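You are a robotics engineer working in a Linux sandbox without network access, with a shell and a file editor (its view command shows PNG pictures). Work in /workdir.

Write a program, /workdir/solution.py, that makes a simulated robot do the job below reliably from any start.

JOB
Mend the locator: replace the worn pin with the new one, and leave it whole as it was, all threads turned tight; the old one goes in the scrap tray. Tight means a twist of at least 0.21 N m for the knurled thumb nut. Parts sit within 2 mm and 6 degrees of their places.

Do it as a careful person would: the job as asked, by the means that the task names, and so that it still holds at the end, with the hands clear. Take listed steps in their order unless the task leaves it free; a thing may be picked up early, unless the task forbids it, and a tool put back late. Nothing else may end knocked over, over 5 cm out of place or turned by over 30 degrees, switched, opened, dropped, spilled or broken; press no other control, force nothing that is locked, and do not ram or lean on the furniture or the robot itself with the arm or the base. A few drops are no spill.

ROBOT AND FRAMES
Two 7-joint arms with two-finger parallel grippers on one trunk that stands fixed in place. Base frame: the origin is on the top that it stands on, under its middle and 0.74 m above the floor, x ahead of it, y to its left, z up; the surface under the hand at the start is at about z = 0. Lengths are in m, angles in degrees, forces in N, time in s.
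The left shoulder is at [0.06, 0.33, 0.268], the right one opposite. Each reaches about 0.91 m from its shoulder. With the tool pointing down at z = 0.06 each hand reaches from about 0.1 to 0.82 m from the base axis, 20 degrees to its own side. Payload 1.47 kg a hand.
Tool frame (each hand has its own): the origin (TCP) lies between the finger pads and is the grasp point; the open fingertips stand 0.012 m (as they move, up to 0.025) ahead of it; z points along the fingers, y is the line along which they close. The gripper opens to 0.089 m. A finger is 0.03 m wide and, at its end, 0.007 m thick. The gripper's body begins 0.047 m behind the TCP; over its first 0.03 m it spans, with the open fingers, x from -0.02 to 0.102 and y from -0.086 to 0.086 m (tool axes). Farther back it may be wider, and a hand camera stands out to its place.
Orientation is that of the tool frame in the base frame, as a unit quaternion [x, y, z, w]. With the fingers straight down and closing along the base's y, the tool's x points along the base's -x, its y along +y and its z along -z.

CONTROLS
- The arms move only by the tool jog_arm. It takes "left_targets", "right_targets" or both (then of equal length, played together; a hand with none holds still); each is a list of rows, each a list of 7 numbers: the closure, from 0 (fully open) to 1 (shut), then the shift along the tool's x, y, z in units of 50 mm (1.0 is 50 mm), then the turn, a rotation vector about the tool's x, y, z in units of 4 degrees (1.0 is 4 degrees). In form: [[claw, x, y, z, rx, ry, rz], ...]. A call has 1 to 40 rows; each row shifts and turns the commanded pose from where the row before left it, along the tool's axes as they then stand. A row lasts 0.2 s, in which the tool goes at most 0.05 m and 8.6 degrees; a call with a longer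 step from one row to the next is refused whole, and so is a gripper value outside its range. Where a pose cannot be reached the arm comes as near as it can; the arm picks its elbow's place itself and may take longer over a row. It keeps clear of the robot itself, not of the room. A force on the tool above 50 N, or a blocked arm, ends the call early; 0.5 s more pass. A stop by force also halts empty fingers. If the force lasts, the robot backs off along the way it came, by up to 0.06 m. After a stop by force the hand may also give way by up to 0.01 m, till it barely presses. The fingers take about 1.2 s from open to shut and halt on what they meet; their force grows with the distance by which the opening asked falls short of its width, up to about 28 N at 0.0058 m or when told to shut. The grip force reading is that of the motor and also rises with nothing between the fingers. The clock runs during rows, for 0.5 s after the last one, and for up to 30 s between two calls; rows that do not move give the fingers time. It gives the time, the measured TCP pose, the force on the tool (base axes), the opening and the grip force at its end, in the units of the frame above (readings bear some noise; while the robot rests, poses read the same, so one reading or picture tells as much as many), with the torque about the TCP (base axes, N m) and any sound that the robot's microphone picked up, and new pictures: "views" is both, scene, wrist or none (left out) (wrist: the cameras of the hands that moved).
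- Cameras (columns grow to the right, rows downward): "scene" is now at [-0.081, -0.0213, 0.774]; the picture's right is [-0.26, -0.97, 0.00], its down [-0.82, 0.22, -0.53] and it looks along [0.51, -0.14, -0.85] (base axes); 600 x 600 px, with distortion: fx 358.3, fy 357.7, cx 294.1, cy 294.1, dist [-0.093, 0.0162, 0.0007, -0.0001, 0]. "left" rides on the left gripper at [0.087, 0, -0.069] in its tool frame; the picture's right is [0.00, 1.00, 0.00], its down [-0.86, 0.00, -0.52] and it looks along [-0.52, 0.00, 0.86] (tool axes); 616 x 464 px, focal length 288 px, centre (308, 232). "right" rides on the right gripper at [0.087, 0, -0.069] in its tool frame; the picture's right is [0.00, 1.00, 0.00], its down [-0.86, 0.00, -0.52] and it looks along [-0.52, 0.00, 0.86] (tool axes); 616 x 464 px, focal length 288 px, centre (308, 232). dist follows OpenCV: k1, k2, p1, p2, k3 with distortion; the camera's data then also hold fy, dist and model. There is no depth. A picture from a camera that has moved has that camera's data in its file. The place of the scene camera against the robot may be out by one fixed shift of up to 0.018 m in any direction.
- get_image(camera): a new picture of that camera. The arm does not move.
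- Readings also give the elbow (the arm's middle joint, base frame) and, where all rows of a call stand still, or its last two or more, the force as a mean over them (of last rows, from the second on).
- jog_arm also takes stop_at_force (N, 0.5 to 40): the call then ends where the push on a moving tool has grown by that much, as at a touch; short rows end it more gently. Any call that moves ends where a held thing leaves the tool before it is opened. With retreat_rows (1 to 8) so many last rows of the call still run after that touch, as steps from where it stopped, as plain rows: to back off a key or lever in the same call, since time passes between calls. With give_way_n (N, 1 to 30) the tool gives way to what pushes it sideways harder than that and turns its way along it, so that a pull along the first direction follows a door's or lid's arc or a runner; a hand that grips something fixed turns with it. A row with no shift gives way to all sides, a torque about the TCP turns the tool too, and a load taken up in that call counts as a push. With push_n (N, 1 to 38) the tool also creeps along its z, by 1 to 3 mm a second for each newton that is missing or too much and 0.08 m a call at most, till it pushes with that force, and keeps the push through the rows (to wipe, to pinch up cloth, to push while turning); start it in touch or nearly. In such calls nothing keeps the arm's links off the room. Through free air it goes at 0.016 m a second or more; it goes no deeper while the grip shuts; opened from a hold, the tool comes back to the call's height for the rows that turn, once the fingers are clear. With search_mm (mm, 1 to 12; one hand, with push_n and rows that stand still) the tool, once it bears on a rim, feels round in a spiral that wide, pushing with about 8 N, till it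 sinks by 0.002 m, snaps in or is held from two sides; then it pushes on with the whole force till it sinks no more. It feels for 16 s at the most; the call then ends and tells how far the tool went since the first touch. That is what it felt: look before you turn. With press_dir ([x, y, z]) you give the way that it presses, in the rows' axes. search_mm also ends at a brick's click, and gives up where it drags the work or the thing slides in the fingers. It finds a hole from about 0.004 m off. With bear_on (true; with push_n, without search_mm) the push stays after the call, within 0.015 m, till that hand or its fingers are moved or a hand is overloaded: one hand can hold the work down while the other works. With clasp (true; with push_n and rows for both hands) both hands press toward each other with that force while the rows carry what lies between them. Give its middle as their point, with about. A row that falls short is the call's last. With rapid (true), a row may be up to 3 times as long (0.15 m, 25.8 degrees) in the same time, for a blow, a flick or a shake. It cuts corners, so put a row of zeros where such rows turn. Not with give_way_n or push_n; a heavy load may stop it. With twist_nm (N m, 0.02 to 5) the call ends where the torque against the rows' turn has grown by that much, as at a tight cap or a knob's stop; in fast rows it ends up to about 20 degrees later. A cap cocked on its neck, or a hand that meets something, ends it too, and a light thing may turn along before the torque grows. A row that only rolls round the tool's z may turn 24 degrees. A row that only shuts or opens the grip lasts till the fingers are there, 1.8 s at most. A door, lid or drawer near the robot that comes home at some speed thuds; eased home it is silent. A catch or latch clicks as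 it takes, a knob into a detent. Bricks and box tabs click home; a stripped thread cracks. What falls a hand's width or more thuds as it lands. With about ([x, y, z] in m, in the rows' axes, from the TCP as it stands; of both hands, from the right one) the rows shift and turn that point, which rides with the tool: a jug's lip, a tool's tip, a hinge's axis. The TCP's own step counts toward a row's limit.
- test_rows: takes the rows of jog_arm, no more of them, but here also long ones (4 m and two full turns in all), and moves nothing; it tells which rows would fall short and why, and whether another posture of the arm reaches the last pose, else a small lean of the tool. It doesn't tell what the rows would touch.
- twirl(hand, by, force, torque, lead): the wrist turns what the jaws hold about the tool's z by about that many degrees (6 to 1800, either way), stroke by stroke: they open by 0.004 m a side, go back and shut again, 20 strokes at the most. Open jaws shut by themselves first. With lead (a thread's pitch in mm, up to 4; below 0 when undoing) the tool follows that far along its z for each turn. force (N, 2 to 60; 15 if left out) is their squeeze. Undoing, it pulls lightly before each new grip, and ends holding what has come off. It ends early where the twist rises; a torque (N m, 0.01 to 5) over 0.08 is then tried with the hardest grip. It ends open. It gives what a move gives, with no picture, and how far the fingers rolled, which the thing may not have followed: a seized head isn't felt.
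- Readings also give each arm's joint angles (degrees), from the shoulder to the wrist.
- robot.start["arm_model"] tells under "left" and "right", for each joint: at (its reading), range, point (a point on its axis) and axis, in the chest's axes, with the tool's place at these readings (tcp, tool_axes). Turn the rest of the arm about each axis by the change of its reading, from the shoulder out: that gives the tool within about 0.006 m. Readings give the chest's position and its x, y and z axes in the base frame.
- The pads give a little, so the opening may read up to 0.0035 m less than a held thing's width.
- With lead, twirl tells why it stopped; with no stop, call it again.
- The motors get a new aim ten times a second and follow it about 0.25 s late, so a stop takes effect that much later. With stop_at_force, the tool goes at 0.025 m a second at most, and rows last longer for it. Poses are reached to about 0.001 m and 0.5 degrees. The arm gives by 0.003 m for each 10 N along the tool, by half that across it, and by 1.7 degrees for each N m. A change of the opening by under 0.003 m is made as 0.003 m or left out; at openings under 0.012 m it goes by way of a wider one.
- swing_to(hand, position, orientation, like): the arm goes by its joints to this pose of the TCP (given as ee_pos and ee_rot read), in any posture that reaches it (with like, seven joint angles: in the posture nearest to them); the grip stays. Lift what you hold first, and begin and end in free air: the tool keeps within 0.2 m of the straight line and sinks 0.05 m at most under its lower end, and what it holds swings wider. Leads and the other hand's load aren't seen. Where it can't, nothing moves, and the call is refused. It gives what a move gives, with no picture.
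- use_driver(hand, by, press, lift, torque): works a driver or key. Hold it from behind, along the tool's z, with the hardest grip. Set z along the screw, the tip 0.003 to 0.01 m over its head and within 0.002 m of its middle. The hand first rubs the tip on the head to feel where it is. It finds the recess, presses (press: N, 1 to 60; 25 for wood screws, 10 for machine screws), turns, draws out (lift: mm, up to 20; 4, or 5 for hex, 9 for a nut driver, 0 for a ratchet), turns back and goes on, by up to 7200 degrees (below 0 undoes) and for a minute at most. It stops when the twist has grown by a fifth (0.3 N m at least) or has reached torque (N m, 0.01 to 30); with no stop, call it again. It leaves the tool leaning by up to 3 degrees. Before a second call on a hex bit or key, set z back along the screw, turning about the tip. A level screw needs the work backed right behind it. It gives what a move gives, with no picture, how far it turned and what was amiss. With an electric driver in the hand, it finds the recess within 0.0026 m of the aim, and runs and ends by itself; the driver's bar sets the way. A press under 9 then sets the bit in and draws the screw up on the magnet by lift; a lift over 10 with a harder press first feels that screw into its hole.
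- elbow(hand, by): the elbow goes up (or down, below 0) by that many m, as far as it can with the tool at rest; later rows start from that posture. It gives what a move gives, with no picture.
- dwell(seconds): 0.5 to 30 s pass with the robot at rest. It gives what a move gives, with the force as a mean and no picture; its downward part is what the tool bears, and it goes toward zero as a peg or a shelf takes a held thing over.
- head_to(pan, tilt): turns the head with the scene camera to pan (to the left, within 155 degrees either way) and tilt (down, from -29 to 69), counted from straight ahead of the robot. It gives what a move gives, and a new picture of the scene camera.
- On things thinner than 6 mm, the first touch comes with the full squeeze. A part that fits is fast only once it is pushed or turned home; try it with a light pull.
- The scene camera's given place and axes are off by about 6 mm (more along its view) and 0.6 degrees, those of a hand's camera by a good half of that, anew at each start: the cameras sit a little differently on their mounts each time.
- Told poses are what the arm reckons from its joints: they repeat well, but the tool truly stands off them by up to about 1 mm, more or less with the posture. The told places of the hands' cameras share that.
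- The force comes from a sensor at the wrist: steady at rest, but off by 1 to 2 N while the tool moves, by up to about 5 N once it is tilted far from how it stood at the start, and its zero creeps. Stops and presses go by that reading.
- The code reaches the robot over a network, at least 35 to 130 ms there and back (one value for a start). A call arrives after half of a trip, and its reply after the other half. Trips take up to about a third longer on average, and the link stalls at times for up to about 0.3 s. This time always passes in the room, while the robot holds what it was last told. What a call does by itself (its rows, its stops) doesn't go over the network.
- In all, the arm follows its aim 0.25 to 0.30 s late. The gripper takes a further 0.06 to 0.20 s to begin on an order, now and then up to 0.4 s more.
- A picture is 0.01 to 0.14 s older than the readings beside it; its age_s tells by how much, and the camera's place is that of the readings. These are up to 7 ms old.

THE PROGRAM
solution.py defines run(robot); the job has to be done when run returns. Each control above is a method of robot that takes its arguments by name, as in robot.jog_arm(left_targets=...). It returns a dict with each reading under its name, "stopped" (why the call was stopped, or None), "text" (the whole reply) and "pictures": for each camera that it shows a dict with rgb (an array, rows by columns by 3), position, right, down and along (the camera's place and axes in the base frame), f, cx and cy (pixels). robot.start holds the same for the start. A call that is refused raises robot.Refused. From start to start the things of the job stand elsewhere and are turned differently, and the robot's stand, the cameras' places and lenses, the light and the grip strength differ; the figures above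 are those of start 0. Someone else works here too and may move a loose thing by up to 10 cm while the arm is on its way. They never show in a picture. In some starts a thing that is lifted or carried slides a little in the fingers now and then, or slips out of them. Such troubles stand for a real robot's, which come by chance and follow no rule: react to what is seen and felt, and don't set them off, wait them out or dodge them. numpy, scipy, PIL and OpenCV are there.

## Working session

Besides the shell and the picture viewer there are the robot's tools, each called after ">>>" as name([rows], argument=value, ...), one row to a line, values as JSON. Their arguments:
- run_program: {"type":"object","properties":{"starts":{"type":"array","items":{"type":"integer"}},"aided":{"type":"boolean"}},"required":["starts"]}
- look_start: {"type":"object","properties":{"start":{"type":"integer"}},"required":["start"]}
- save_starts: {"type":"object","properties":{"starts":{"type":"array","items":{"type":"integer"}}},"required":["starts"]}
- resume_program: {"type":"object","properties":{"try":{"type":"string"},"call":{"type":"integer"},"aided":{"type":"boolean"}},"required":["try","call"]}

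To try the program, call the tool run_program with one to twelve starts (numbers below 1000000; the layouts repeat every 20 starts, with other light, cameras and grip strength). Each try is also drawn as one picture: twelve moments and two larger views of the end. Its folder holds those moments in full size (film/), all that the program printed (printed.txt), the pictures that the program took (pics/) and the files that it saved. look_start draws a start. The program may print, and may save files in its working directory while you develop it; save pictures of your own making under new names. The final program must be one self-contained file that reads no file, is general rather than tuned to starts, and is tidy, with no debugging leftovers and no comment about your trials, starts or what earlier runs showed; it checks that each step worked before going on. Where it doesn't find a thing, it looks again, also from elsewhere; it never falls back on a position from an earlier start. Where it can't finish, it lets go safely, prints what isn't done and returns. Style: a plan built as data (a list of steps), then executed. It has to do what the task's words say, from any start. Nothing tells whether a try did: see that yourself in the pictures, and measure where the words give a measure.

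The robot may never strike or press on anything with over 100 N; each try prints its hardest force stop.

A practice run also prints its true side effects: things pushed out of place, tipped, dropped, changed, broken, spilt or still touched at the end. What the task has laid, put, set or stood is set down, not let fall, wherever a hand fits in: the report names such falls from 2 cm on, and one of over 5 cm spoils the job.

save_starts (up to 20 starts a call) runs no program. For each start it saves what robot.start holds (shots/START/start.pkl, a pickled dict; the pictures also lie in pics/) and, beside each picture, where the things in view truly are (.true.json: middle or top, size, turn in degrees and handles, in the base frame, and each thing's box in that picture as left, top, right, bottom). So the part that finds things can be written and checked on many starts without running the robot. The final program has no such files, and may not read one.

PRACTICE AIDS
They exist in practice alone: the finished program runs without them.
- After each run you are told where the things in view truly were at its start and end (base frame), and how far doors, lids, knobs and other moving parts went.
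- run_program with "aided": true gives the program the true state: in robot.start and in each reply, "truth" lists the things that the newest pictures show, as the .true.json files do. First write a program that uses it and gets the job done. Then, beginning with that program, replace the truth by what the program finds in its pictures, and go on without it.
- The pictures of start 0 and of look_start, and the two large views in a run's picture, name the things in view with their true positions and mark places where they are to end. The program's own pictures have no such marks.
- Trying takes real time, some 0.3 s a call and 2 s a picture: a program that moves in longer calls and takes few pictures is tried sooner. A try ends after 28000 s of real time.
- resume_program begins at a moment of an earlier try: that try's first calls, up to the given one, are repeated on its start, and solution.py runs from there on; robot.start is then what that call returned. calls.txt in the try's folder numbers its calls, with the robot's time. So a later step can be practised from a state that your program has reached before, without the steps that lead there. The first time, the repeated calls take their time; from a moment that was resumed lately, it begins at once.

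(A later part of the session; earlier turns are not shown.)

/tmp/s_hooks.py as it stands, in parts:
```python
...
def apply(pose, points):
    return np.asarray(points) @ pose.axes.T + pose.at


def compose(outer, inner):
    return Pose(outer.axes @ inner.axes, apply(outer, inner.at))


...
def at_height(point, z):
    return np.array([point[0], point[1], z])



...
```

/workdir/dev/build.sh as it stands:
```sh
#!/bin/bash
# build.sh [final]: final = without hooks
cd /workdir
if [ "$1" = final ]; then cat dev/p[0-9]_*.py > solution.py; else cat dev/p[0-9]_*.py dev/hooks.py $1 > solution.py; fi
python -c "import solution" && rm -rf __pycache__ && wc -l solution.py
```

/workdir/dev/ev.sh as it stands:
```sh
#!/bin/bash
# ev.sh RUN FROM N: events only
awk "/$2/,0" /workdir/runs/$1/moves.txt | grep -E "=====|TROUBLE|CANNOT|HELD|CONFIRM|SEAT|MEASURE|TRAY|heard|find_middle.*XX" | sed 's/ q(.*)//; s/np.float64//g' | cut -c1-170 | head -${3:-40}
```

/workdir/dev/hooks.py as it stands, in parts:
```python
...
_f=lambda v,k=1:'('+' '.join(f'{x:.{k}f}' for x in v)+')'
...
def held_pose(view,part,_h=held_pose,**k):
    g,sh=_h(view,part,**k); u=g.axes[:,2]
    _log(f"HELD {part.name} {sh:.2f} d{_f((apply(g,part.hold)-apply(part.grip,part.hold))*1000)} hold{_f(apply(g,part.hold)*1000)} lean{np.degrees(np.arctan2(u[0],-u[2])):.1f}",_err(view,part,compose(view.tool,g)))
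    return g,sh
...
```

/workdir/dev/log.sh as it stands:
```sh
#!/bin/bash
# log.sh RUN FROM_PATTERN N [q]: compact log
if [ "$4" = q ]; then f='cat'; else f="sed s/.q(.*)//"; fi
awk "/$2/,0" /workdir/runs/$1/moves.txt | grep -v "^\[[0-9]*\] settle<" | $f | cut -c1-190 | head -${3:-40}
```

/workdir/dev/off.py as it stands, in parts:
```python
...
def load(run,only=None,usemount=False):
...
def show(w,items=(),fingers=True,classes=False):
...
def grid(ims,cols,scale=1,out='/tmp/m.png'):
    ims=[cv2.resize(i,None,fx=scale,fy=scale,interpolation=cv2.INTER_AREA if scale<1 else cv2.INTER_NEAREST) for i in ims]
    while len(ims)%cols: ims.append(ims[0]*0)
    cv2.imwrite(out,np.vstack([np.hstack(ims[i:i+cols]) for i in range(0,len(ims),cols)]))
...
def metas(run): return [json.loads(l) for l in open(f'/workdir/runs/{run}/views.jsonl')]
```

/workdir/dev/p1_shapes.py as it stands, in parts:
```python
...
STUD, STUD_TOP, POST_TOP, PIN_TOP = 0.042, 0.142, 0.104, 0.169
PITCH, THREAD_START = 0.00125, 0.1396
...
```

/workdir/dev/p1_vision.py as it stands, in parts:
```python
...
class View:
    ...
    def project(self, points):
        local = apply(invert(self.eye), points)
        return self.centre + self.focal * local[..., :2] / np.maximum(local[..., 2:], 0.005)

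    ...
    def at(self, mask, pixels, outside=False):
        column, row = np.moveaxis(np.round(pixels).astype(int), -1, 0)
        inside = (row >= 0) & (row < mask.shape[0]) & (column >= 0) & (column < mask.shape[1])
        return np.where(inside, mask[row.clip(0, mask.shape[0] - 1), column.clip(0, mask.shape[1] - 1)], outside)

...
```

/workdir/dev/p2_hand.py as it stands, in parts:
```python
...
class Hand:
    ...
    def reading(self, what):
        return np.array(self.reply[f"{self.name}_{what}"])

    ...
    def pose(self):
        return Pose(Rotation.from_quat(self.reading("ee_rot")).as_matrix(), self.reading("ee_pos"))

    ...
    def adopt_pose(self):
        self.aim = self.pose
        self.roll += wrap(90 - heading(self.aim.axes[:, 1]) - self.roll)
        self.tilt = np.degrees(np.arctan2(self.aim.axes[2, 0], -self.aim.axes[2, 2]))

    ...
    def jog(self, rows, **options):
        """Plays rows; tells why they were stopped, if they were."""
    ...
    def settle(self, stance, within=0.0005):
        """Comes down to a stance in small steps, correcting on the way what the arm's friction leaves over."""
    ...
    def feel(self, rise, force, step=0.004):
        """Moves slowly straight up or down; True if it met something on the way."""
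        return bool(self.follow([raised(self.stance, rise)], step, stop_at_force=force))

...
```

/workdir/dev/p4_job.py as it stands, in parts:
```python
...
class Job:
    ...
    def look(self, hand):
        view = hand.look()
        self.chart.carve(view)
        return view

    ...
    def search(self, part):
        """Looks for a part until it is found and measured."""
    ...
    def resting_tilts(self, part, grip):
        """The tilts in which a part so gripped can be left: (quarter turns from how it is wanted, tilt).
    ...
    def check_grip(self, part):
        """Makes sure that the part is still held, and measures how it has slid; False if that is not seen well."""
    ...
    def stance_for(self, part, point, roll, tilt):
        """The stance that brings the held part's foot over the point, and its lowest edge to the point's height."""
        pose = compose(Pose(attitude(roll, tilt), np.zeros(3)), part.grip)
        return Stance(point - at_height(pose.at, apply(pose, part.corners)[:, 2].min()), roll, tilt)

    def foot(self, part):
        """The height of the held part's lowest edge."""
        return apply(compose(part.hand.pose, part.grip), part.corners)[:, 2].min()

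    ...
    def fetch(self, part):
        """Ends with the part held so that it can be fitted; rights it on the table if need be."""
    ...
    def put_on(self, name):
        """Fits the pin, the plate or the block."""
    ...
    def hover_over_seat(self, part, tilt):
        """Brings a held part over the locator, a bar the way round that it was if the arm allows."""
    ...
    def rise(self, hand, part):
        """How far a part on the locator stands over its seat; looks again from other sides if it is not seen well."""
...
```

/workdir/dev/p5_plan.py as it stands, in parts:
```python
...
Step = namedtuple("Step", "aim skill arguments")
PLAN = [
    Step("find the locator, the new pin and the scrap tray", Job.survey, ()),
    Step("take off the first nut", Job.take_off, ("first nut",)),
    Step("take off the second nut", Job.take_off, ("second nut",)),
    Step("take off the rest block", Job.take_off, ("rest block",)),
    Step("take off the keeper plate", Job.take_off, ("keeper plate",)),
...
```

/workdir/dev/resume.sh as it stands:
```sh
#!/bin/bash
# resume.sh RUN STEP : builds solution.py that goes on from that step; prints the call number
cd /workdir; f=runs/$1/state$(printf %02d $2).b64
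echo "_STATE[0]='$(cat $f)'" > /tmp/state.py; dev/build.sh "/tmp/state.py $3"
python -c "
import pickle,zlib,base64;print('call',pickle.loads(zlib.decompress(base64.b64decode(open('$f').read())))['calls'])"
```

```bash
cd /workdir; dev/ev.sh 021_start126 "===== fit the new pin" 22; grep -h "HELD" runs/021_start1*/moves.txt | awk '{ s=$0; sub(/.*d\(/,"",s); s=$0; match(s,/ d\([^)]*\)/); d=substr(s,RSTART+3,RLENGTH-4); split(d,a," "); if (a[1]*a[1]+a[3]*a[3]>4) print }' | cut -c1-150 | head -20
```

```text
[427] ===== fit the new pin calls 244
[436] CONFIRM new pin True ov0.87 sh0.72 d(-0.9 1.0 0.0) (290.9 349.7 8.0) yaw-0.0 up(0.00 0.00 1.00) ERR(0.9 -0.3 0.0) yaw90.0 ttilt0
[443] HELD new pin 0.53 d(-0.1 0.0 0.1) hold(-0.8 0.0 10.1) lean0.5 ERR(0.6 -0.2 -0.1) yaw-89.9 ttilt0
[445] HELD new pin 0.72 d(-0.0 0.0 0.0) hold(-0.8 0.0 10.2) lean0.8 ERR(0.9 -0.4 0.7) yaw-89.9 ttilt0
[445] TROUBLE the left hand lost what it held
[448] travel<hover_over_seat<put_on l (251.4 207.5 228.3) r-98.8 t0.7 F(0.2 0.6 -0.4) T-0.02 w0.0: t heard: thud
[465] MEASURE new pin (263.6 260.8 42.4) [(0.0), 0.008] 0.86 (264.7 260.7 -0.0) yaw-3.1 up(0.00 0.00 1.00) ERR(0.7 -0.3 -0.0) yaw-81.1 ttilt0
[479] CONFIRM new pin True ov0.96 sh0.91 d(-0.7 -0.4 0.0) (264.0 260.3 -0.0) yaw-3.1 up(0.00 0.00 1.00) ERR(0.0 -0.7 -0.0) yaw-81.1 ttilt0
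[487] HELD new pin 0.75 d(0.3 0.0 0.1) hold(-0.5 0.0 10.3) lean0.4 ERR(-0.2 -0.4 -0.1) yaw-80.9 ttilt0
[489] HELD new pin 0.81 d(-0.0 0.0 0.2) hold(-0.5 0.0 10.5) lean0.7 ERR(-0.4 -1.3 -0.3) yaw-80.9 ttilt0
[492] HELD new pin 0.83 d(-0.0 0.0 -0.0) hold(-0.5 0.0 10.5) lean0.8 ERR(-0.4 0.1 -0.4) yaw-80.6 ttilt0
[500] SEAT new pin rise0.4 sh0.65 ERR(-0.3 -0.1 0.0) yaw27.0 ttilt0
[500] ===== fit the keeper plate calls 296
[504] CONFIRM keeper plate True ov0.95 sh1.00 d(0.3 -0.2 0.0) (317.7 -7.5 0.0) yaw89.8 up(-0.00 0.00 1.00) ERR(-0.3 0.5 0.0) yaw-0.2 ttilt0
[512] HELD keeper plate 0.99 d(-0.3 0.0 -0.2) hold(0.2 0.0 19.1) lean-0.2 ERR(-0.5 -0.6 -0.4) yaw0.0 ttilt0
[516] HELD keeper plate 1.00 d(-0.1 0.0 0.2) hold(0.1 0.0 19.2) lean-0.3 ERR(0.2 -0.4 -0.3) yaw0.1 ttilt0
[527] SEAT keeper plate rise-0.4 sh0.96 ERR(-0.3 -1.1 0.0) yaw0.0 ttilt0
[527] ===== fit the rest block calls 319
[534] CONFIRM rest block True ov0.93 sh0.99 d(-0.0 -0.1 0.0) (362.7 -442.7 0.0) yaw89.9 up(-0.00 0.00 1.00) ERR(-0.3 0.3 0.0) yaw-0.1 ttilt0
[542] HELD rest block 0.89 d(-0.2 0.0 -0.3) hold(-0.5 0.0 17.8) lean0.3 ERR(0.0 0.1 1.0) yaw0.0 ttilt0
[548] HELD rest block 0.98 d(-0.0 0.0 0.1) hold(-0.6 0.0 17.9) lean0.3 ERR(0.1 0.7 0.3) yaw0.4 ttilt0
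[559] SEAT rest block rise-0.2 sh0.95 ERR(-0.3 -0.1 0.0) yaw0.0 ttilt0
[423] HELD keeper plate 0.98 d(-0.1 0.0 3.8) hold(-0.8 0.0 23.8) lean0.3 ERR(0.6 -0.8 -0.1) yaw-0.3 ttilt0
[446] HELD worn pin 0.64 d(-3.4 0.0 4.1) hold(-4.0 0.0 17.2) lean-30.0 ERR(-0.2 -0.7 -4.2) yaw-1.5 ttilt66
[474] HELD new pin 0.59 d(-0.0 0.0 25.5) hold(-0.1 0.0 36.0) lean0.4 ERR(0.1 0.1 -0.3) yaw88.1 ttilt0
[417] HELD worn pin 0.79 d(-1.4 0.0 1.6) hold(-1.9 0.0 14.3) lean-29.7 ERR(0.3 0.1 -2.5) yaw-0.3 ttilt70
[403] HELD worn pin 0.74 d(-2.3 0.0 2.7) hold(-2.6 0.0 15.1) lean-29.7 ERR(0.6 -0.9 -2.9) yaw-0.0 ttilt70
[364] HELD rest block 0.93 d(-0.0 0.0 2.5) hold(-0.2 0.0 20.6) lean-0.4 ERR(-0.3 0.0 0.8) yaw0.0 ttilt0
[389] HELD keeper plate 0.99 d(0.0 0.0 2.9) hold(-0.3 0.0 22.4) lean0.0 ERR(-0.1 -0.0 0.2) yaw-0.1 ttilt0
[414] HELD worn pin 0.71 d(-3.8 0.0 4.5) hold(-3.6 0.0 17.8) lean-29.8 ERR(-0.5 -0.2 -4.7) yaw-7.5 ttilt67
[409] HELD worn pin 0.50 d(-2.2 0.0 2.6) hold(-2.2 0.0 15.9) lean-30.1 ERR(1.3 0.7 -3.2) yaw-4.6 ttilt67
[425] HELD worn pin 0.72 d(-1.4 0.0 1.6) hold(-1.6 0.0 14.2) lean-29.7 ERR(-1.3 -0.2 -1.6) yaw-0.5 ttilt70
[411] HELD worn pin 0.80 d(-1.7 0.0 2.0) hold(-2.0 0.0 15.1) lean-29.8 ERR(-0.3 0.7 -1.3) yaw0.1 ttilt70
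[442] HELD new pin 0.68 d(-0.1 0.0 26.1) hold(-0.1 0.0 36.0) lean0.2 ERR(-0.5 0.0 -0.2) yaw89.0 ttilt1
[517] HELD rest block 0.98 d(-0.3 0.0 4.7) hold(0.4 0.0 22.4) lean-0.2 ERR(0.8 0.2 -0.3) yaw0.0 ttilt0
[402] HELD worn pin 0.78 d(-1.4 0.0 1.7) hold(-2.1 0.0 14.4) lean-30.2 ERR(-0.0 -0.2 -2.4) yaw0.2 ttilt70
```

```bash
cd /workdir; for r in $(grep -l "HELD new pin.* 2[0-9].[0-9]) hold" runs/021*/moves.txt | cut -d/ -f2); do echo $r; dev/log.sh $r "===== fit the new pin" 24 | grep -v VIEW | cut -c1-150; done
cat > /tmp/t7.py <<'E'
exec(open('/workdir/dev/off.py').read())
ms=metas('021_start122'); ns=[m['n'] for m in ms if m['who'].startswith('examine')][:3]+[62,64,65]
V=load('021_start122',ns,True); ims=[]
for n in ns:
    v=V[n]; t=min([t for t in v.meta['truth'] if 'nut' in t['name']],key=lambda t:-t['tilt']); c=np.round(v.project(np.array(t['centre']))).astype(int)
    ims.append(cv2.resize(show(v,fingers=False)[c[1]-60:c[1]+60,c[0]-60:c[0]+60],None,fx=3,fy=3,interpolation=cv2.INTER_CUBIC))
print(t)
grid(ims,3)
E
python /tmp/t7.py
```

```text
021_start122
[455] ===== fit the new pin calls 278
[460] park<make_way<can_get_to r (280.5 -479.9 360.5) r114.3 t-0.2 F(0.5 -0.4 -0.2) T0.02 w32.5  
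[462] open_to<approach<take l (279.0 480.6 361.6) r-114.2 t0.2 F(0.3 0.5 -0.3) T0.01 w36.7  
[465] travel<approach<take l (342.0 352.0 143.1) r-119.7 t0.1 F(0.1 0.5 -0.3) T0.01 w36.7  
[465] CONFIRM new pin True ov0.86 sh0.74 d(-1.7 -1.9 0.0) (340.5 349.7 8.0) yaw0.0 up(0.00 0.00 1.00) ERR(0.5 -0.3 0.0) yaw-90.0 ttilt0
[469] feel<take<fetch l (340.5 349.9 78.1) r-120.2 t0.1 F(0.2 0.4 -0.2) T0.00 w36.4  
[472] open_to<take<fetch l (340.6 349.8 78.4) r-120.2 t0.1 F(0.2 0.2 -0.4) T0.00 w15.1  
[472] HELD new pin 0.53 d(-0.0 0.0 0.1) hold(-0.0 0.0 10.5) lean0.2 ERR(0.7 -0.1 -0.1) yaw-89.9 ttilt0
[474] feel<take<fetch l (340.0 350.0 116.7) r-120.2 t0.1 F(0.2 0.6 -1.6) T0.01 w14.8  
[474] HELD new pin 0.59 d(-0.0 0.0 25.5) hold(-0.1 0.0 36.0) lean0.4 ERR(0.1 0.1 -0.3) yaw88.1 ttilt0
[477] travel<hover_over_seat<put_on l (285.4 149.9 212.9) r-90.0 t0.5 F(0.2 0.5 -1.6) T0.00 w14.8  
[477] HELD new pin 0.82 d(0.0 0.0 0.1) hold(-0.1 0.0 36.1) lean0.3 ERR(0.4 -0.3 -0.2) yaw88.0 ttilt1
[483] feel<ease_down<slide_home l (285.2 149.4 174.8) r-90.1 t0.4 F(-0.2 0.4 0.2) T0.00 w14.8: th 
[484] open_to<let_go<put_on l (285.2 149.4 174.8) r-90.1 t0.4 F(0.2 0.6 -0.2) T0.00 w32.0  
[485] let_go<put_on l (285.0 149.4 211.8) r-90.2 t0.6 F(0.2 0.9 -0.3) T0.00 w32.0  
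[485] SEAT new pin rise-0.9 sh0.65 ERR(0.0 -0.2 0.0) yaw28.0 ttilt0
[485] ===== fit the keeper plate calls 302
[490] park<make_way<can_get_to l (281.1 480.7 361.4) r-114.3 t-0.1 F(0.3 0.8 -0.6) T0.00 w32.0  
[492] open_to<approach<take r (280.4 -479.8 360.4) r114.3 t-0.2 F(0.6 -0.3 0.0) T0.01 w70.4  
021_start131
[421] ===== fit the new pin calls 251
[427] park<make_way<can_get_to r (279.8 -479.8 359.6) r114.0 t0.1 F(-0.1 0.6 0.0) T-0.02 w32.4  
[429] open_to<approach<take l (279.3 480.4 359.7) r-114.1 t-0.0 F(0.1 -0.1 -0.1) T-0.01 w36.5  
[432] travel<approach<take l (342.2 349.6 140.6) r-119.6 t-0.1 F(-0.2 0.3 0.1) T-0.01 w36.5  
[432] CONFIRM new pin True ov0.87 sh0.78 d(-3.3 -0.1 0.0) (340.4 349.7 8.0) yaw-0.0 up(0.00 0.00 1.00) ERR(0.4 -0.3 -0.0) yaw90.0 ttilt0
[437] feel<take<fetch l (339.2 349.5 78.0) r-120.1 t0.1 F(-0.1 0.1 0.0) T-0.01 w36.5  
[440] open_to<take<fetch l (340.3 350.0 77.9) r-120.1 t0.1 F(-0.3 0.1 0.0) T-0.01 w15.1  
[440] HELD new pin 0.56 d(-0.4 0.0 0.0) hold(-0.1 0.0 9.9) lean0.1 ERR(0.2 0.1 -0.0) yaw90.0 ttilt0
[442] feel<take<fetch l (339.7 350.0 115.8) r-120.1 t0.1 F(-0.2 -0.1 -1.0) T-0.02 w14.9  
[442] HELD new pin 0.68 d(-0.1 0.0 26.1) hold(-0.1 0.0 36.0) lean0.2 ERR(-0.5 0.0 -0.2) yaw89.0 ttilt1
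[445] travel<hover_over_seat<put_on l (284.8 150.0 211.4) r-89.9 t0.2 F(0.0 0.1 -1.1) T-0.01 w14.9  
[445] HELD new pin 0.77 d(0.0 0.0 0.2) hold(-0.1 0.0 36.2) lean0.1 ERR(-0.3 -0.1 0.2) yaw88.7 ttilt1
[449] feel<ease_down<slide_home l (285.1 149.6 194.3) r-90.0 t0.1 F(-0.1 0.3 -1.2) T-0.01 w14.9: th 
[450] ease_down<slide_home<put_on l (285.0 149.6 197.9) r-90.0 t0.2 F(-0.2 0.1 -1.4) T-0.01 w14.9  
[451] find_middle<ease_down<slide_home l (285.1 149.5 197.5) r-88.3 t0.2 F(0.0 0.3 -1.1) T-0.01 w14.9  
[452] find_middle<ease_down<slide_home l (284.9 149.7 197.7) r-91.5 t0.2 F(-0.1 0.0 -1.1) T-0.02 w14.9  
[453] find_middle<ease_down<slide_home l (287.0 149.4 198.1) r-89.8 t0.1 F(-0.2 -0.1 -1.1) T-0.02 w14.9  
[454] find_middle<ease_down<slide_home l (283.3 149.5 197.6) r-89.8 t0.1 F(0.0 0.1 -1.2) T-0.02 w14.9  
[454] find_middle<ease_down<slide_home l (284.9 151.6 198.3) r-89.8 t0.1 F(0.1 0.0 -1.3) T-0.02 w14.9  
[455] find_middle<ease_down<slide_home l (284.8 147.9 197.7) r-89.9 t0.1 F(0.0 0.0 -1.0) T-0.01 w14.9  
{'name': 'knurled thumb nut', 'centre': [0.284, 0.19, 0.196], 'size': [0.028, 0.028, 0.018], 'yaw': -104.0, 'tilt': 47, 'foot_top_z': [0.176, 0.215]}
```

View /tmp/m.png

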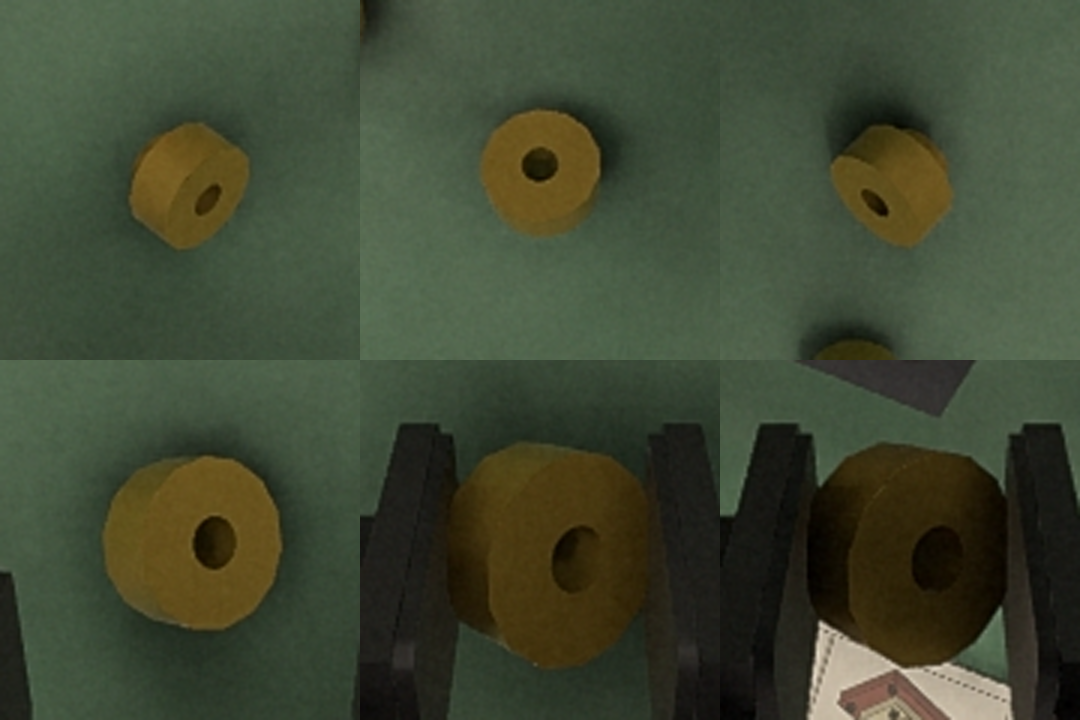

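```bash
cd /workdir; cat > dev/stats.py <<'E'
import re,sys,glob,collections,numpy as np
D=collections.defaultdict(list)
for f in sorted(glob.glob(f'/workdir/runs/{sys.argv[1]}*/moves.txt')):
    if any(x in f for x in sys.argv[2:]): continue
    for l in open(f):
        m=re.search(r'HELD (\w+) (\w+) ([\d.]+)',l)
        if m: D['held',m[2] if m[2]=='nut' else m[1]].append(float(m[3]))
        m=re.search(r'CONFIRM (\w+) (\w+) True ov([\d.]+) sh([\d.]+)',l)
        if m: D['conf',m[2] if m[2]=='nut' else m[1]].append(float(m[4])); D['conf-ov',m[2] if m[2]=='nut' else m[1]].append(float(m[3]))
        m=re.search(r'SEAT (\w+) (\w+) rise([-\d.]+) sh([\d.]+)',l)
        if m: D['seat',m[2] if m[2]=='nut' else m[1]].append(float(m[4])); D['rise',m[2] if m[2]=='nut' else m[1]].append(float(m[3]))
        m=re.search(r'TRAY True ([\d.]+)',l)
        if m: D['tray',''].append(float(m[1]))
for k in sorted(D): v=np.sort(D[k]); print(k,len(v),v[:4],np.median(v).round(2),v[-1])
E
python dev/stats.py 021 start122; for r in runs/021*; do echo $r $(grep -c "find_middle" $r/moves.txt) $(grep -c "feel<ease_down" $r/moves.txt) $(grep -c "feel<start_nut" $r/moves.txt) $(grep -c CANNOT $r/moves.txt) $(grep -A1 "twist<tighten" $r/moves.txt | grep -B1 open_to | grep -o "T[-0-9.]* " ); done; dev/log.sh 021_start131 "===== fit the new pin" 40 | grep "feel<ease" | cut -c1-150
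```

```text
('conf', 'keeper') 22 [0.98 0.98 0.99 0.99] 1.0 1.0
('conf', 'new') 12 [0.72 0.75 0.78 0.79] 0.82 0.91
('conf', 'nut') 44 [0.96 0.96 0.97 0.97] 1.0 1.0
('conf', 'rest') 22 [0.85 0.87 0.95 0.95] 0.97 0.99
('conf-ov', 'keeper') 22 [0.93 0.94 0.94 0.94] 0.95 0.98
('conf-ov', 'new') 12 [0.86 0.86 0.87 0.87] 0.88 0.96
('conf-ov', 'nut') 44 [0.94 0.94 0.95 0.95] 0.96 0.97
('conf-ov', 'rest') 22 [0.79 0.82 0.82 0.83] 0.84 0.94
('held', 'keeper') 44 [0.85 0.85 0.85 0.85] 0.99 1.0
('held', 'new') 35 [0.5 0.5 0.5 0.5] 0.67 0.83
('held', 'nut') 110 [0.81 0.84 0.89 0.9 ] 1.0 1.0
('held', 'rest') 44 [0.76 0.8  0.82 0.85] 0.94 0.99
('held', 'worn') 22 [0.47 0.48 0.49 0.5 ] 0.66 0.8
('rise', 'keeper') 11 [-0.8 -0.7 -0.7 -0.7] -0.5 -0.3
('rise', 'new') 11 [-1.4 -1.3 -1.2 -1.2] -0.8 0.4
('rise', 'nut') 33 [-0.6 -0.5 -0.3 -0.3] 0.0 0.7
('rise', 'rest') 11 [-0.7 -0.5 -0.4 -0.4] -0.2 -0.0
('seat', 'keeper') 11 [0.94 0.96 0.98 0.98] 0.99 1.0
('seat', 'new') 11 [0.64 0.65 0.65 0.66] 0.67 0.71
('seat', 'nut') 33 [0.96 0.97 0.97 0.98] 1.0 1.0
('seat', 'rest') 11 [0.63 0.76 0.78 0.8 ] 0.84 0.95
('tray', '') 45 [0.72 0.72 0.79 0.81] 0.86 0.95
runs/021_start122 27 5 142 0 T0.34 T0.00
runs/021_start123 14 4 2 0 T0.29 T0.00 T0.40 T0.01 T0.33 T0.01
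runs/021_start124 42 15 2 0 T0.38 T0.05 T0.41 T0.05 T0.45 T0.05
runs/021_start126 0 3 2 0 T0.34 T-0.01 T0.32 T-0.02 T0.34 T-0.02
runs/021_start127 0 3 2 0 T0.34 T-0.02 T0.40 T-0.02 T0.34 T-0.01
runs/021_start128 14 4 2 0 T0.34 T-0.02 T0.36 T-0.02 T0.35 T-0.02
runs/021_start129 52 7 2 0 T0.34 T-0.01 T0.39 T-0.01 T0.36 T-0.01
runs/021_start130 0 3 2 0 T0.37 T0.00 T0.41 T0.01 T0.38 T0.01
runs/021_start131 14 4 2 0 T0.34 T-0.02 T0.38 T-0.01 T0.43 T-0.01
runs/021_start132 0 3 2 0 T0.39 T-0.01 T0.39 T0.00 T0.40 T0.00
runs/021_start133 0 3 2 0 T0.38 T0.00 T0.37 T-0.01 T0.44 T0.00
runs/021_start134 25 13 2 0 T0.34 T-0.02 T0.34 T-0.02 T0.36 T-0.02
[449] feel<ease_down<slide_home l (285.1 149.6 194.3) r-90.0 t0.1 F(-0.1 0.3 -1.2) T-0.01 w14.9: th 
[464] feel<ease_down<slide_home l (285.3 149.2 174.9) r-89.8 t0.0 F(0.0 -0.1 0.4) T-0.02 w14.9: th 
```

```bash
cd /workdir; for r in 123 124 128 129 134; do echo $r; grep -E "feel<ease_down|===== fit|HELD (keeper|rest|new).*" runs/021_start$r/moves.txt | awk '/===== fit/{p=1} p' | awk '/HELD/{h=$0; next} /=====/{n=0; t=$0; next} {n++; if(n==1){f=$0; next} if(n==2){print t; print h; print f} print}' | sed 's/ q(.*//; s/feel<ease_down<slide_home//' | cut -c1-130; done
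```

```text
123
[461] ===== fit the keeper plate calls 271
[484] HELD keeper plate 0.94 d(-0.2 0.0 0.2) hold(0.2 0.0 19.8) lean-0.3 ERR(0.5 0.3 -0.6) yaw0.1 ttilt0
[492]  r (234.6 149.7 145.4) r89.8 t-0.3 F(-0.2 -0.1 -2.1) T-0.01 w50.0
[506]  r (235.3 150.0 129.6) r90.1 t-0.2 F(-0.5 -0.1 -1.7) T-0.01 w50.0
124
[437] ===== fit the keeper plate calls 267
[452] HELD keeper plate 0.85 d(-0.2 0.0 0.1) hold(-0.6 0.0 20.1) lean0.2 ERR(0.6 -0.0 -0.5) yaw-0.2 ttilt0
[459]  r (285.8 1.0 145.9) r90.3 t0.2 F(-0.1 0.4 -2.2) T0.03 w49.9
[471]  r (286.5 0.3 145.1) r90.5 t0.7 F(0.0 0.4 -2.3) T0.03 w49.9
[485]  r (286.3 0.5 130.1) r90.0 t1.0 F(0.2 0.4 -2.3) T0.05 w49.9
[487] ===== fit the rest block calls 320
[508] HELD rest block 0.86 d(-0.2 0.0 0.4) hold(-0.4 0.0 20.1) lean0.3 ERR(0.4 0.2 -0.0) yaw-0.6 ttilt0
[515]  r (286.7 0.6 169.4) r90.2 t0.5 F(-0.2 0.4 -6.4) T0.05 w42.0
[528]  r (285.8 1.5 170.0) r90.6 t0.7 F(-0.2 0.0 -6.3) T0.04 w42.0
[533]  r (287.0 1.4 170.0) r91.9 t0.3 F(-0.2 0.4 -5.7) T0.06 w42.0
[537]  r (286.4 1.0 169.5) r89.4 t0.6 F(-0.4 0.2 -6.4) T0.05 w42.0
[539]  r (286.2 1.2 169.8) r93.0 t0.6 F(-0.1 0.0 -5.7) T0.04 w42.0
[543]  r (286.4 0.8 169.7) r88.5 t0.6 F(-0.3 0.4 -6.0) T0.03 w42.0
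[546]  r (287.2 1.9 169.8) r90.5 t0.5 F(-0.2 0.2 -5.7) T0.04 w42.0
[550]  r (286.3 1.4 169.8) r90.5 t0.4 F(-0.7 -1.5 -5.3) T0.05 w42.0
[553]  r (285.1 2.4 169.7) r90.5 t0.8 F(-0.2 -0.4 -6.0) T0.04 w42.0
[556]  r (285.3 1.0 169.2) r91.0 t0.2 F(-0.3 0.6 -6.2) T0.03 w42.0
[564]  r (285.9 0.1 143.9) r90.5 t0.3 F(-0.2 0.2 -4.9) T0.03 w42.0
128
[463] ===== fit the keeper plate calls 272
[478] HELD keeper plate 0.98 d(-0.1 0.0 0.1) hold(0.0 0.0 19.2) lean0.0 ERR(0.7 -1.1 0.3) yaw0.0 ttilt0
[483]  r (235.0 -49.8 166.8) r90.0 t-0.2 F(-0.1 0.3 -2.1) T0.00 w49.9
[500]  r (235.0 -50.4 129.2) r90.4 t-0.2 F(0.0 0.3 -1.8) T0.00 w49.9
129
[448] ===== fit the keeper plate calls 276
[470] HELD keeper plate 0.86 d(-0.1 0.0 0.2) hold(-0.5 0.0 19.1) lean0.1 ERR(-0.2 -0.8 -0.5) yaw-0.1 ttilt0
[476]  r (335.4 100.4 144.9) r90.2 t0.2 F(0.5 -0.6 -1.8) T-0.01 w50.0
[490]  r (335.2 99.7 128.6) r90.0 t0.0 F(0.4 -0.6 -1.7) T0.00 w50.0
[492] ===== fit the rest block calls 313
[513] HELD rest block 0.87 d(-0.1 0.0 0.2) hold(-0.9 0.0 18.6) lean0.4 ERR(-0.1 -1.0 -0.6) yaw-0.3 ttilt0
[519]  r (335.6 100.6 146.4) r90.4 t0.6 F(0.3 -0.7 -4.9) T0.00 w42.0
[532]  r (334.8 100.3 146.4) r90.0 t0.8 F(0.3 -0.7 -5.6) T0.01 w42.0
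[542]  r (334.7 99.3 146.1) r90.2 t0.8 F(0.8 -0.8 -5.4) T0.02 w42.0
[555]  r (334.9 99.8 142.4) r90.0 t1.0 F(0.5 -0.5 -5.4) T0.00 w42.0
134
[483] ===== fit the rest block calls 293
[504] HELD rest block 0.95 d(0.0 0.0 0.2) hold(-0.7 0.0 18.1) lean-0.2 ERR(-0.6 0.4 0.2) yaw0.1 ttilt0
[509]  r (285.4 0.9 167.2) r89.8 t-0.3 F(0.3 0.1 -5.7) T-0.02 w42.0
[520]  r (285.2 1.0 167.5) r90.5 t-0.3 F(0.3 0.0 -5.7) T-0.02 w42.0
[524]  r (285.6 0.9 167.8) r91.5 t-0.3 F(0.0 0.2 -5.1) T-0.02 w42.0
[526]  r (285.0 0.7 168.6) r89.2 t-0.2 F(0.2 0.0 -5.9) T-0.02 w42.0
[533]  r (286.1 0.4 167.8) r92.5 t-0.5 F(1.4 -0.3 -5.7) T0.06 w42.0
[538]  r (284.9 0.9 168.3) r88.1 t-0.5 F(0.5 0.3 -5.4) T-0.03 w42.0
[541]  r (286.5 0.9 168.6) r90.3 t-0.6 F(-0.2 -0.1 -5.2) T-0.01 w42.0
[545]  r (285.8 1.5 168.0) r90.3 t-0.1 F(0.4 0.4 -5.9) T-0.01 w42.0
[549]  r (285.3 1.5 167.6) r90.3 t-0.5 F(0.4 0.1 -5.6) T-0.02 w42.0
[553]  r (284.4 0.3 161.5) r90.3 t-0.2 F(1.8 -0.5 -6.3) T0.04 w42.0
[568]  r (285.2 0.5 142.2) r90.0 t-0.4 F(0.0 0.2 -5.7) T-0.01 w42.0
```

```bash
cd /workdir; for r in 124 134; do echo $r; grep CAL runs/021_start$r/moves.txt | cut -c1-110; awk '/===== fit the rest/,/===== screw/' runs/021_start$r/moves.txt | grep -E "find_middle<slide_home|feel<ease_down|find_middle<ease" | grep -v "^\S* settle" | sed 's/ q(.*//; s/<[a-z_<]*//' | sed -n '1,10p' | cut -c1-130; done;  awk '/===== fit the rest/,/===== screw/' runs/021_start134/moves.txt | grep -E "find_middle<ease" | grep -v "^\S* settle" | sed 's/ q(.*//; s/<[a-z_<]*//' | cut -c1-130
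```

```text
124
[62] CAL 0.95 (284.3 -0.0 0.0) yaw89.7 up(0.00 0.00 1.00) (0.62 -0.35 0.66 1.26 0.55 0.52)
[90] CAL 0.93 (286.0 0.5 0.0) yaw89.7 up(0.00 0.00 1.00) (0.39 0.22 0.29 3.09 1.08 0.36)
[515] feel r (286.7 0.6 169.4) r90.2 t0.5 F(-0.2 0.4 -6.4) T0.05 w42.0
[516] find_middle r (286.2 1.0 172.0) r91.9 t0.5 F(-0.2 0.5 -6.3) T0.03 w42.0
[517] find_middle r (286.2 0.9 172.3) r89.0 t0.5 F(0.0 0.2 -6.4) T0.03 w42.0
[518] find_middle r (288.0 1.3 172.4) r90.5 t0.5 F(-0.4 0.0 -6.1) T0.04 w42.0
[519] find_middle r (284.1 1.3 172.7) r90.5 t0.5 F(0.2 0.3 -6.3) T0.04 w42.0
[520] find_middle r (285.7 3.1 171.5) r90.5 t0.4 F(-0.3 -1.0 -6.1) T0.03 w42.0
[520] find_middle r (285.5 -0.9 171.8) r90.5 t0.5 F(-0.2 0.1 -6.0) T0.04 w42.0
[521] find_middle r (285.1 1.1 172.2) r92.1 t0.4 F(-0.1 0.2 -6.5) T0.03 w42.0
[522] find_middle r (285.1 1.2 172.5) r89.2 t0.4 F(-0.4 0.2 -6.2) T0.03 w42.0
[528] feel r (285.8 1.5 170.0) r90.6 t0.7 F(-0.2 0.0 -6.3) T0.04 w42.0
134
[63] CAL 0.94 (285.0 -0.0 0.0) yaw90.0 up(0.00 0.00 1.00) (-0.20 0.22 -0.15 2.74 -0.42 4.45)
[91] CAL 0.93 (284.8 -0.4 0.0) yaw89.9 up(0.00 0.00 1.00) (0.24 0.27 -0.06 0.47 -0.00 -5.79)
[509] feel r (285.4 0.9 167.2) r89.8 t-0.3 F(0.3 0.1 -5.7) T-0.02 w42.0
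[510] find_middle r (285.2 0.7 170.7) r91.8 t-0.2 F(0.4 0.0 -5.7) T-0.02 w42.0
[511] find_middle r (285.3 0.8 170.7) r88.5 t-0.2 F(0.4 0.1 -5.4) T-0.03 w42.0
[512] find_middle r (287.1 0.6 170.2) r90.6 t-0.2 F(-0.6 0.1 -5.8) T-0.01 w42.0
[513] find_middle r (283.6 0.5 169.9) r90.6 t-0.2 F(0.7 0.0 -5.8) T-0.02 w42.0
[514] find_middle r (285.4 2.3 169.8) r90.6 t-0.2 F(0.3 -0.2 -5.7) T-0.02 w42.0
[514] find_middle r (285.1 -0.7 170.3) r90.6 t-0.2 F(0.2 0.6 -5.5) T-0.02 w42.0
[515] find_middle r (285.0 0.6 170.3) r91.7 t-0.2 F(0.3 0.1 -5.5) T-0.02 w42.0
[516] find_middle r (284.9 0.5 170.5) r89.0 t-0.2 F(0.2 0.1 -5.6) T-0.02 w42.0
[520] feel r (285.2 1.0 167.5) r90.5 t-0.3 F(0.3 0.0 -5.7) T-0.02 w42.0
[555] find_middle r (284.9 1.2 165.1) r91.0 t-0.1 F(3.0 -0.2 -6.7) T0.38 w42.0
[556] find_middle r (284.7 1.2 165.3) r89.2 t-0.2 F(3.7 -0.6 -4.7) T-0.18 w42.0
[556] find_middle r (285.5 1.2 164.3) r90.0 t-0.4 F(-0.7 0.1 -5.8) T-0.03 w42.0
[557] find_middle r (284.1 1.2 166.3) r90.1 t-0.2 F(4.8 1.6 -6.0) T0.09 w42.0
[558] find_middle r (284.3 1.2 164.5) r90.0 t-0.5 F(1.0 -2.8 -5.4) T0.03 w42.0
[559] find_middle r (284.2 -0.0 165.4) r90.0 t-0.2 F(0.4 0.9 -5.9) T-0.03 w42.0
[560] find_middle r (284.9 0.5 164.3) r91.0 t-0.2 F(2.2 -1.6 -5.3) T0.31 w42.0
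[560] find_middle r (284.7 0.9 164.3) r89.2 t-0.4 F(2.9 -0.1 -6.4) T-0.12 w42.0
```

```bash
cd /workdir; cat > /tmp/x3.py <<'E'

def _exp(job):
  for name in ('keeper plate','rest block'):
    part=job.parts[name]
    stance=job.hover_over_seat(part,job.fetch(part)); hand=part.hand
    rim=at_height(compose(hand.locator,part.seat).at,STUD_TOP)
    for x,y,yaw in [(1.2,0,0),(0,1.2,0),(-1.2,-1,.5),(-.5,1.5,-.5),(1,0,1),(0,-1,-1.2),(2,-1,0),(1,1,2)]:
        job.check_grip(part); tilt=job.resting_tilts(part,part.grip)[0][1]
        hand.settle(job.stance_for(part,rim+[x/1000,y/1000,.03],stance.roll+yaw,tilt))
        hand.feel(STUD_TOP-.004-job.foot(part),3); f0=job.foot(part); t0=hand.reply['time']
        if f0>STUD_TOP-.002:
            st=hand.jog([[hand.closure,0,0,0,0,0,0]]*2,push_n=4,search_mm=3); hand.adopt_pose()
            txt=[l for l in hand.reply['text'].splitlines() if 'search' in l or 'felt' in l or 'sank' in l or 'touch' in l]
        else: txt=''
        g,sh=held_pose(hand.look(),part)
        print(name,x,y,yaw,'foot %.1f -> %.1f'%(f0*1000,job.foot(part)*1000),'dt %.0f'%(hand.reply['time']-t0),_f((hand.pose.at-rim)[:2]*1000),'lean %.1f'%np.degrees(np.arcsin(g.axes[0,2])),_f(hand.reading('force')),' '.join(txt)[:200])
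        hand.feel(PIN_TOP+.004-job.foot(part),20)
    job.put_on(name)
PLAN[7]=Step('exp',_exp,()); del PLAN[8:]
E
dev/resume.sh 021_start124 7 /tmp/x3.py
```

```text
1552 solution.py
call 267
```

>>> resume_program(try="021_start124", call=267, aided=true)

```text
start 124: the program ran to its end; ended at 786 s after 237 calls; force stops 0; side effects: none; picture: runs/022_start124/film.png
truly, at the start (base frame, m): new pin middle [0.34, 0.2, 0.053], turned -90.0 degrees; blue keeper plate middle [0.285, 0.0, 0.11], turned -90.0 degrees; black rest block middle [0.285, 0.0, 0.127], turned -90.0 degrees; knurled thumb nut middle [0.285, 0.042, 0.141], turned -90.0 degrees; knurled thumb nut middle [0.285, -0.042, 0.141], turned -90.0 degrees; worn pin middle [0.285, 0.0, 0.124], turned -90.0 degrees; loc scrap top [0.444, -0.267, 0.004], turned -112.0 degrees; leaflet middle [0.499, 0.129, 0.133], turned -80.0 degrees; scrap tray middle [0.444, -0.267, 0.018], turned -112.0 degrees
truly, at the end (base frame, m): new pin middle [0.285, 0.0, 0.124], turned -163.0 degrees; blue keeper plate middle [0.285, 0.0, 0.11], turned -90.0 degrees; black rest block middle [0.285, 0.0, 0.127], turned -90.0 degrees; knurled thumb nut middle [0.332, -0.506, 0.009], turned -164.0 degrees; knurled thumb nut middle [0.382, -0.427, 0.009], turned -126.0 degrees; worn pin middle [0.449, -0.27, 0.013], turned 155.0 degrees; loc scrap top [0.444, -0.267, 0.004], turned -112.0 degrees; leaflet middle [0.499, 0.129, 0.133], turned -80.0 degrees; scrap tray middle [0.444, -0.267, 0.018], turned -112.0 degrees
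 the first touch: [-0.0021, -0.0003, -0.0222] stopped in row 2 (right hand): it sank and bears again, or is held from two sides; the commanded pose is now the measured one
keeper plate 1 1 2 foot 141.4 -> 103.2 dt 14 (-0.1 -0.0) lean 2.4 (-0.3 0.5 -2.6) the right tool went since the first touch: [-0.0014, -0.0016, -0.0381] stopped in row 2 (right hand): it sank and bears again, or is held from two sides; the commanded pose is now the measured one
rest block 1.2 0 0 foot 141.3 -> 115.0 dt 8 (0.0 -0.5) lean 1.1 (-0.2 0.8 -5.2) the right tool went since the first touch: [-0.0014, -0.0017, -0.026] stopped in row 2 (right hand): it sank and bears again, or is held from two sides; the commanded pose is now the measured one
rest block 0 1.2 0 foot 140.9 -> 118.8 dt 5 (-0.5 -0.2) lean 1.5 (0.2 0.4 -6.1) the right tool went since the first touch: [-0.0004, -0.0008, -0.022] stopped in row 2 (right hand): it sank and bears again, or is held from two sides; the commanded pose is now the measured one
rest block -1.2 -1 0.5 foot 140.7 -> 115.0 dt 6 (-0.3 -0.8) lean 1.3 (-0.5 0.4 -4.8) the right tool went since the first touch: [0.0001, -0.0001, -0.0255] stopped in row 2 (right hand): it sank and bears again, or is held from two sides; the commanded pose is now the measured one
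rest block -0.5 1.5 -0.5 foot 141.6 -> 119.1 dt 8 (-0.6 -0.3) lean 1.9 (-0.1 0.4 -6.4) the right tool went since the first touch: [-0.0008, -0.0028, -0.0222] stopped in row 2 (right hand): it sank and bears again, or is held from two sides; the commanded pose is now the measured one
rest block 1 0 1 foot 141.3 -> 114.9 dt 7 (0.0 -0.1) lean 1.4 (-0.2 0.6 -5.8) the right tool went since the first touch: [-0.0014, -0.0002, -0.0258] stopped in row 2 (right hand): it sank and bears again, or is held from two sides; the commanded pose is now the measured one
rest block 0 -1 -1.2 foot 138.0 -> 138.0 dt 0 (-0.1 -1.3) lean 1.4 (0.0 0.4 -6.3) 
rest block 2 -1 0 foot 141.3 -> 119.1 dt 6 (0.2 -0.1) lean 1.9 (-0.1 0.4 -6.2) the right tool went since the first touch: [-0.0021, 0.0004, -0.0222] stopped in row 2 (right hand): it sank and bears again, or is held from two sides; the commanded pose is now the measured one
rest block 1 1 2 foot 141.3 -> 115.2 dt 13 (-0.6 -1.2) lean 2.3 (0.8 0.4 -5.9) the right tool went since the first touch: [-0.0014, -0.0016, -0.0258] stopped in row 2 (right hand): it sank and bears again, or is held from two sides; the commanded pose is now the measured one
The locator is mended.
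```

```bash
cd /workdir; cut -c1-100 runs/022_start124/printed.txt | head -9
```

```text
keeper plate 1.2 0 0 foot 141.4 -> 118.5 dt 5 (0.0 -0.3) lean 0.4 (0.9 0.0 -2.1) the right tool went
keeper plate 0 1.2 0 foot 141.4 -> 103.5 dt 8 (-0.2 0.1) lean 0.5 (-0.1 0.1 -2.3) the right tool wen
keeper plate -1.2 -1 0.5 foot 141.2 -> 103.0 dt 8 (-0.3 0.2) lean 1.2 (1.3 0.5 -2.4) the right tool 
keeper plate -0.5 1.5 -0.5 foot 141.5 -> 118.7 dt 6 (-0.1 0.3) lean 1.5 (-0.1 0.2 -2.3) the right to
keeper plate 1 0 1 foot 141.1 -> 119.0 dt 5 (0.4 0.5) lean 1.6 (-0.1 0.4 -2.4) the right tool went s
keeper plate 0 -1 -1.2 foot 139.9 -> 139.9 dt 0 (-0.2 -0.4) lean 1.7 (-0.3 0.3 -2.4) 
keeper plate 2 -1 0 foot 141.5 -> 119.1 dt 6 (0.5 0.1) lean 2.1 (-0.3 0.4 -2.6) the right tool went 
keeper plate 1 1 2 foot 141.4 -> 103.2 dt 14 (-0.1 -0.0) lean 2.4 (-0.3 0.5 -2.6) the right tool wen
rest block 1.2 0 0 foot 141.3 -> 115.0 dt 8 (0.0 -0.5) lean 1.1 (-0.2 0.8 -5.2) the right tool went 
```

```bash
cd /workdir; cat > /tmp/x3.py <<'E'

def _srch(hand,mm):
    t0=hand.reply['time']
    hand.jog([[hand.closure,0,0,0,0,0,0]]*2,push_n=4,search_mm=mm,press_dir=[float(v) for v in -hand.aim.axes[2]]); 
    st=str(hand.reply['stopped']); hand.adopt_pose()
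    return '%.0fs %s'%(hand.reply['time']-t0,st[:18])
def _exp(job):
  for name,rimz,offs in (('new pin',.099,[(2.5,0,0),(-2,2,0),(0,-3.5,0)]),('keeper plate',STUD_TOP,[(1.2,0,0),(-.5,1.5,-.5),(1,0,1),(0,-1,-1.2),(2,-1,0),(-1,0,.3)]),('rest block',STUD_TOP,[(0,1.2,0),(-.5,1.5,-.5),(0,-1,-1.2),(2,-1,0),(-1,0,.3),(1,1,-.6)]),('first nut',STUD_TOP,[(1.5,0,0),(-1.5,1.5,0),(0,-2.5,0)])):
    part=job.parts[name]
    stance=job.hover_over_seat(part,job.fetch(part)); hand=part.hand
    rim=at_height(compose(hand.locator,part.seat).at,rimz); level=THREAD_START if part.is_nut else part.seat.at[2]
    for x,y,yaw in offs:
        job.check_grip(part); tilt=job.resting_tilts(part,part.grip)[0][1]
        hand.settle(job.stance_for(part,rim+[x/1000,y/1000,.03 if part.is_bar else .008],stance.roll+yaw,tilt))
        hand.feel(level-.003-job.foot(part),3); out=['%.1f'%(job.foot(part)*1000)]
        for _ in range(4):
            if job.foot(part)<level+.0012: break
            s=_srch(hand,4); out.append('%.1f (%s)'%(job.foot(part)*1000,s))
        g,sh=held_pose(hand.look(),part)
        print(name,x,y,yaw,' > '.join(out),_f((hand.pose.at-rim)[:2]*1000),'lean %.1f'%np.degrees(np.arcsin(g.axes[0,2])),'hold',_f(apply(g,part.hold)*1000))
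        hand.feel((PIN_TOP if part.is_bar else rimz+.005)+.004-job.foot(part),20)
    if not part.is_nut: job.put_on(name)
PLAN[6]=Step('exp',_exp,()); del PLAN[7:]
E
dev/resume.sh 021_start134 6 /tmp/x3.py
```

```text
1556 solution.py
call 244
```

>>> resume_program(try="021_start134", call=244, aided=true)

```text
start 134: the program ran to its end; ended at 927 s after 300 calls; force stops 0; side effects: loc nut1 is still touched; picture: runs/023_start134/film.png
truly, at the start (base frame, m): new pin middle [0.34, 0.2, 0.053], turned -90.0 degrees; blue keeper plate middle [0.285, 0.0, 0.11], turned -90.0 degrees; black rest block middle [0.285, 0.0, 0.127], turned -90.0 degrees; knurled thumb nut middle [0.285, 0.042, 0.141], turned -90.0 degrees; knurled thumb nut middle [0.285, -0.042, 0.141], turned -90.0 degrees; worn pin middle [0.285, 0.0, 0.124], turned -90.0 degrees; loc scrap top [0.269, -0.2, 0.004], turned -59.0 degrees; scrap tray middle [0.269, -0.2, 0.018], turned -59.0 degrees; leaflet middle [0.583, 0.071, 0.133], turned -92.0 degrees
truly, at the end (base frame, m): new pin middle [0.285, 0.0, 0.124], turned -121.0 degrees; blue keeper plate middle [0.285, 0.0, 0.11], turned -90.0 degrees; black rest block middle [0.284, -0.001, 0.127], turned -90.0 degrees; knurled thumb nut middle [0.381, -0.412, 0.009], turned -134.0 degrees; knurled thumb nut middle [0.285, -0.042, 0.159], turned -113.0 degrees; worn pin middle [0.276, -0.2, 0.013], turned -154.0 degrees; loc scrap top [0.269, -0.2, 0.004], turned -59.0 degrees; scrap tray middle [0.269, -0.2, 0.018], turned -59.0 degrees; leaflet middle [0.583, 0.071, 0.133], turned -92.0 degrees
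new pin 2.5 0 0 98.9 > 79.3 (6s stopped in row 2 () (0.7 1.7) lean 0.5 hold (-0.7 0.0 10.5)
new pin -2 2 0 98.6 > 81.5 (6s stopped in row 2 () > 78.2 (17s None) (-1.0 -1.2) lean 0.8 hold (-0.7 0.0 9.2)
new pin 0 -3.5 0 99.5 > 97.9 (17s None) > 97.3 (17s None) > 96.7 (17s None) > 95.9 (17s None) (-0.5 -5.6) lean 0.8 hold (-0.6 0.0 6.9)
keeper plate 1.2 0 0 141.3 > 102.7 (8s stopped in row 2 () (-0.3 -0.6) lean 0.3 hold (0.3 0.0 19.1)
keeper plate -0.5 1.5 -0.5 141.6 > 103.5 (7s stopped in row 2 () (-0.1 -0.2) lean -0.1 hold (0.3 0.0 19.0)
keeper plate 1 0 1 141.7 > 103.2 (9s stopped in row 2 () (-0.2 -0.9) lean -0.8 hold (0.2 0.0 19.0)
keeper plate 0 -1 -1.2 141.6 > 103.5 (6s stopped in row 2 () (-0.3 -0.6) lean -1.1 hold (0.2 0.0 19.0)
keeper plate 2 -1 0 141.4 > 103.5 (8s stopped in row 2 () (-0.5 -0.6) lean -1.0 hold (0.2 0.0 18.8)
keeper plate -1 0 0.3 141.4 > 103.4 (9s stopped in row 2 () (-0.2 -0.1) lean -0.9 hold (0.2 0.0 18.7)
rest block 0 1.2 0 141.4 > 115.7 (10s stopped in row 2 () (0.4 -0.4) lean -0.9 hold (0.2 0.0 18.3)
rest block -0.5 1.5 -0.5 141.4 > 116.2 (5s stopped in row 2 () (0.0 -0.2) lean -1.0 hold (0.2 0.0 18.4)
rest block 0 -1 -1.2 140.9 > 114.9 (12s stopped in row 2 () (0.2 0.2) lean -2.0 hold (-0.1 0.0 18.7)
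rest block 2 -1 0 141.6 > 115.1 (6s stopped in row 2 () (-0.1 0.3) lean -2.8 hold (0.1 0.0 18.6)
rest block -1 0 0.3 119.9 > 116.0 (6s stopped in row 2 () (0.4 0.4) lean -2.9 hold (0.1 0.0 18.6)
rest block 1 1 -0.6 141.2 > 115.5 (6s stopped in row 2 () (-0.3 0.1) lean -2.2 hold (0.1 0.0 18.7)
first nut 1.5 0 0 139.1 (0.1 -0.2) lean 0.4 hold (0.0 0.0 15.7)
first nut -1.5 1.5 0 141.7 > 139.1 (6s stopped in row 2 () (0.2 1.0) lean 0.3 hold (-0.0 0.0 14.3)
first nut 0 -2.5 0 143.2 > 140.6 (6s stopped in row 2 () (0.1 0.7) lean 0.3 hold (-0.0 0.0 14.6)
The locator is mended.
```

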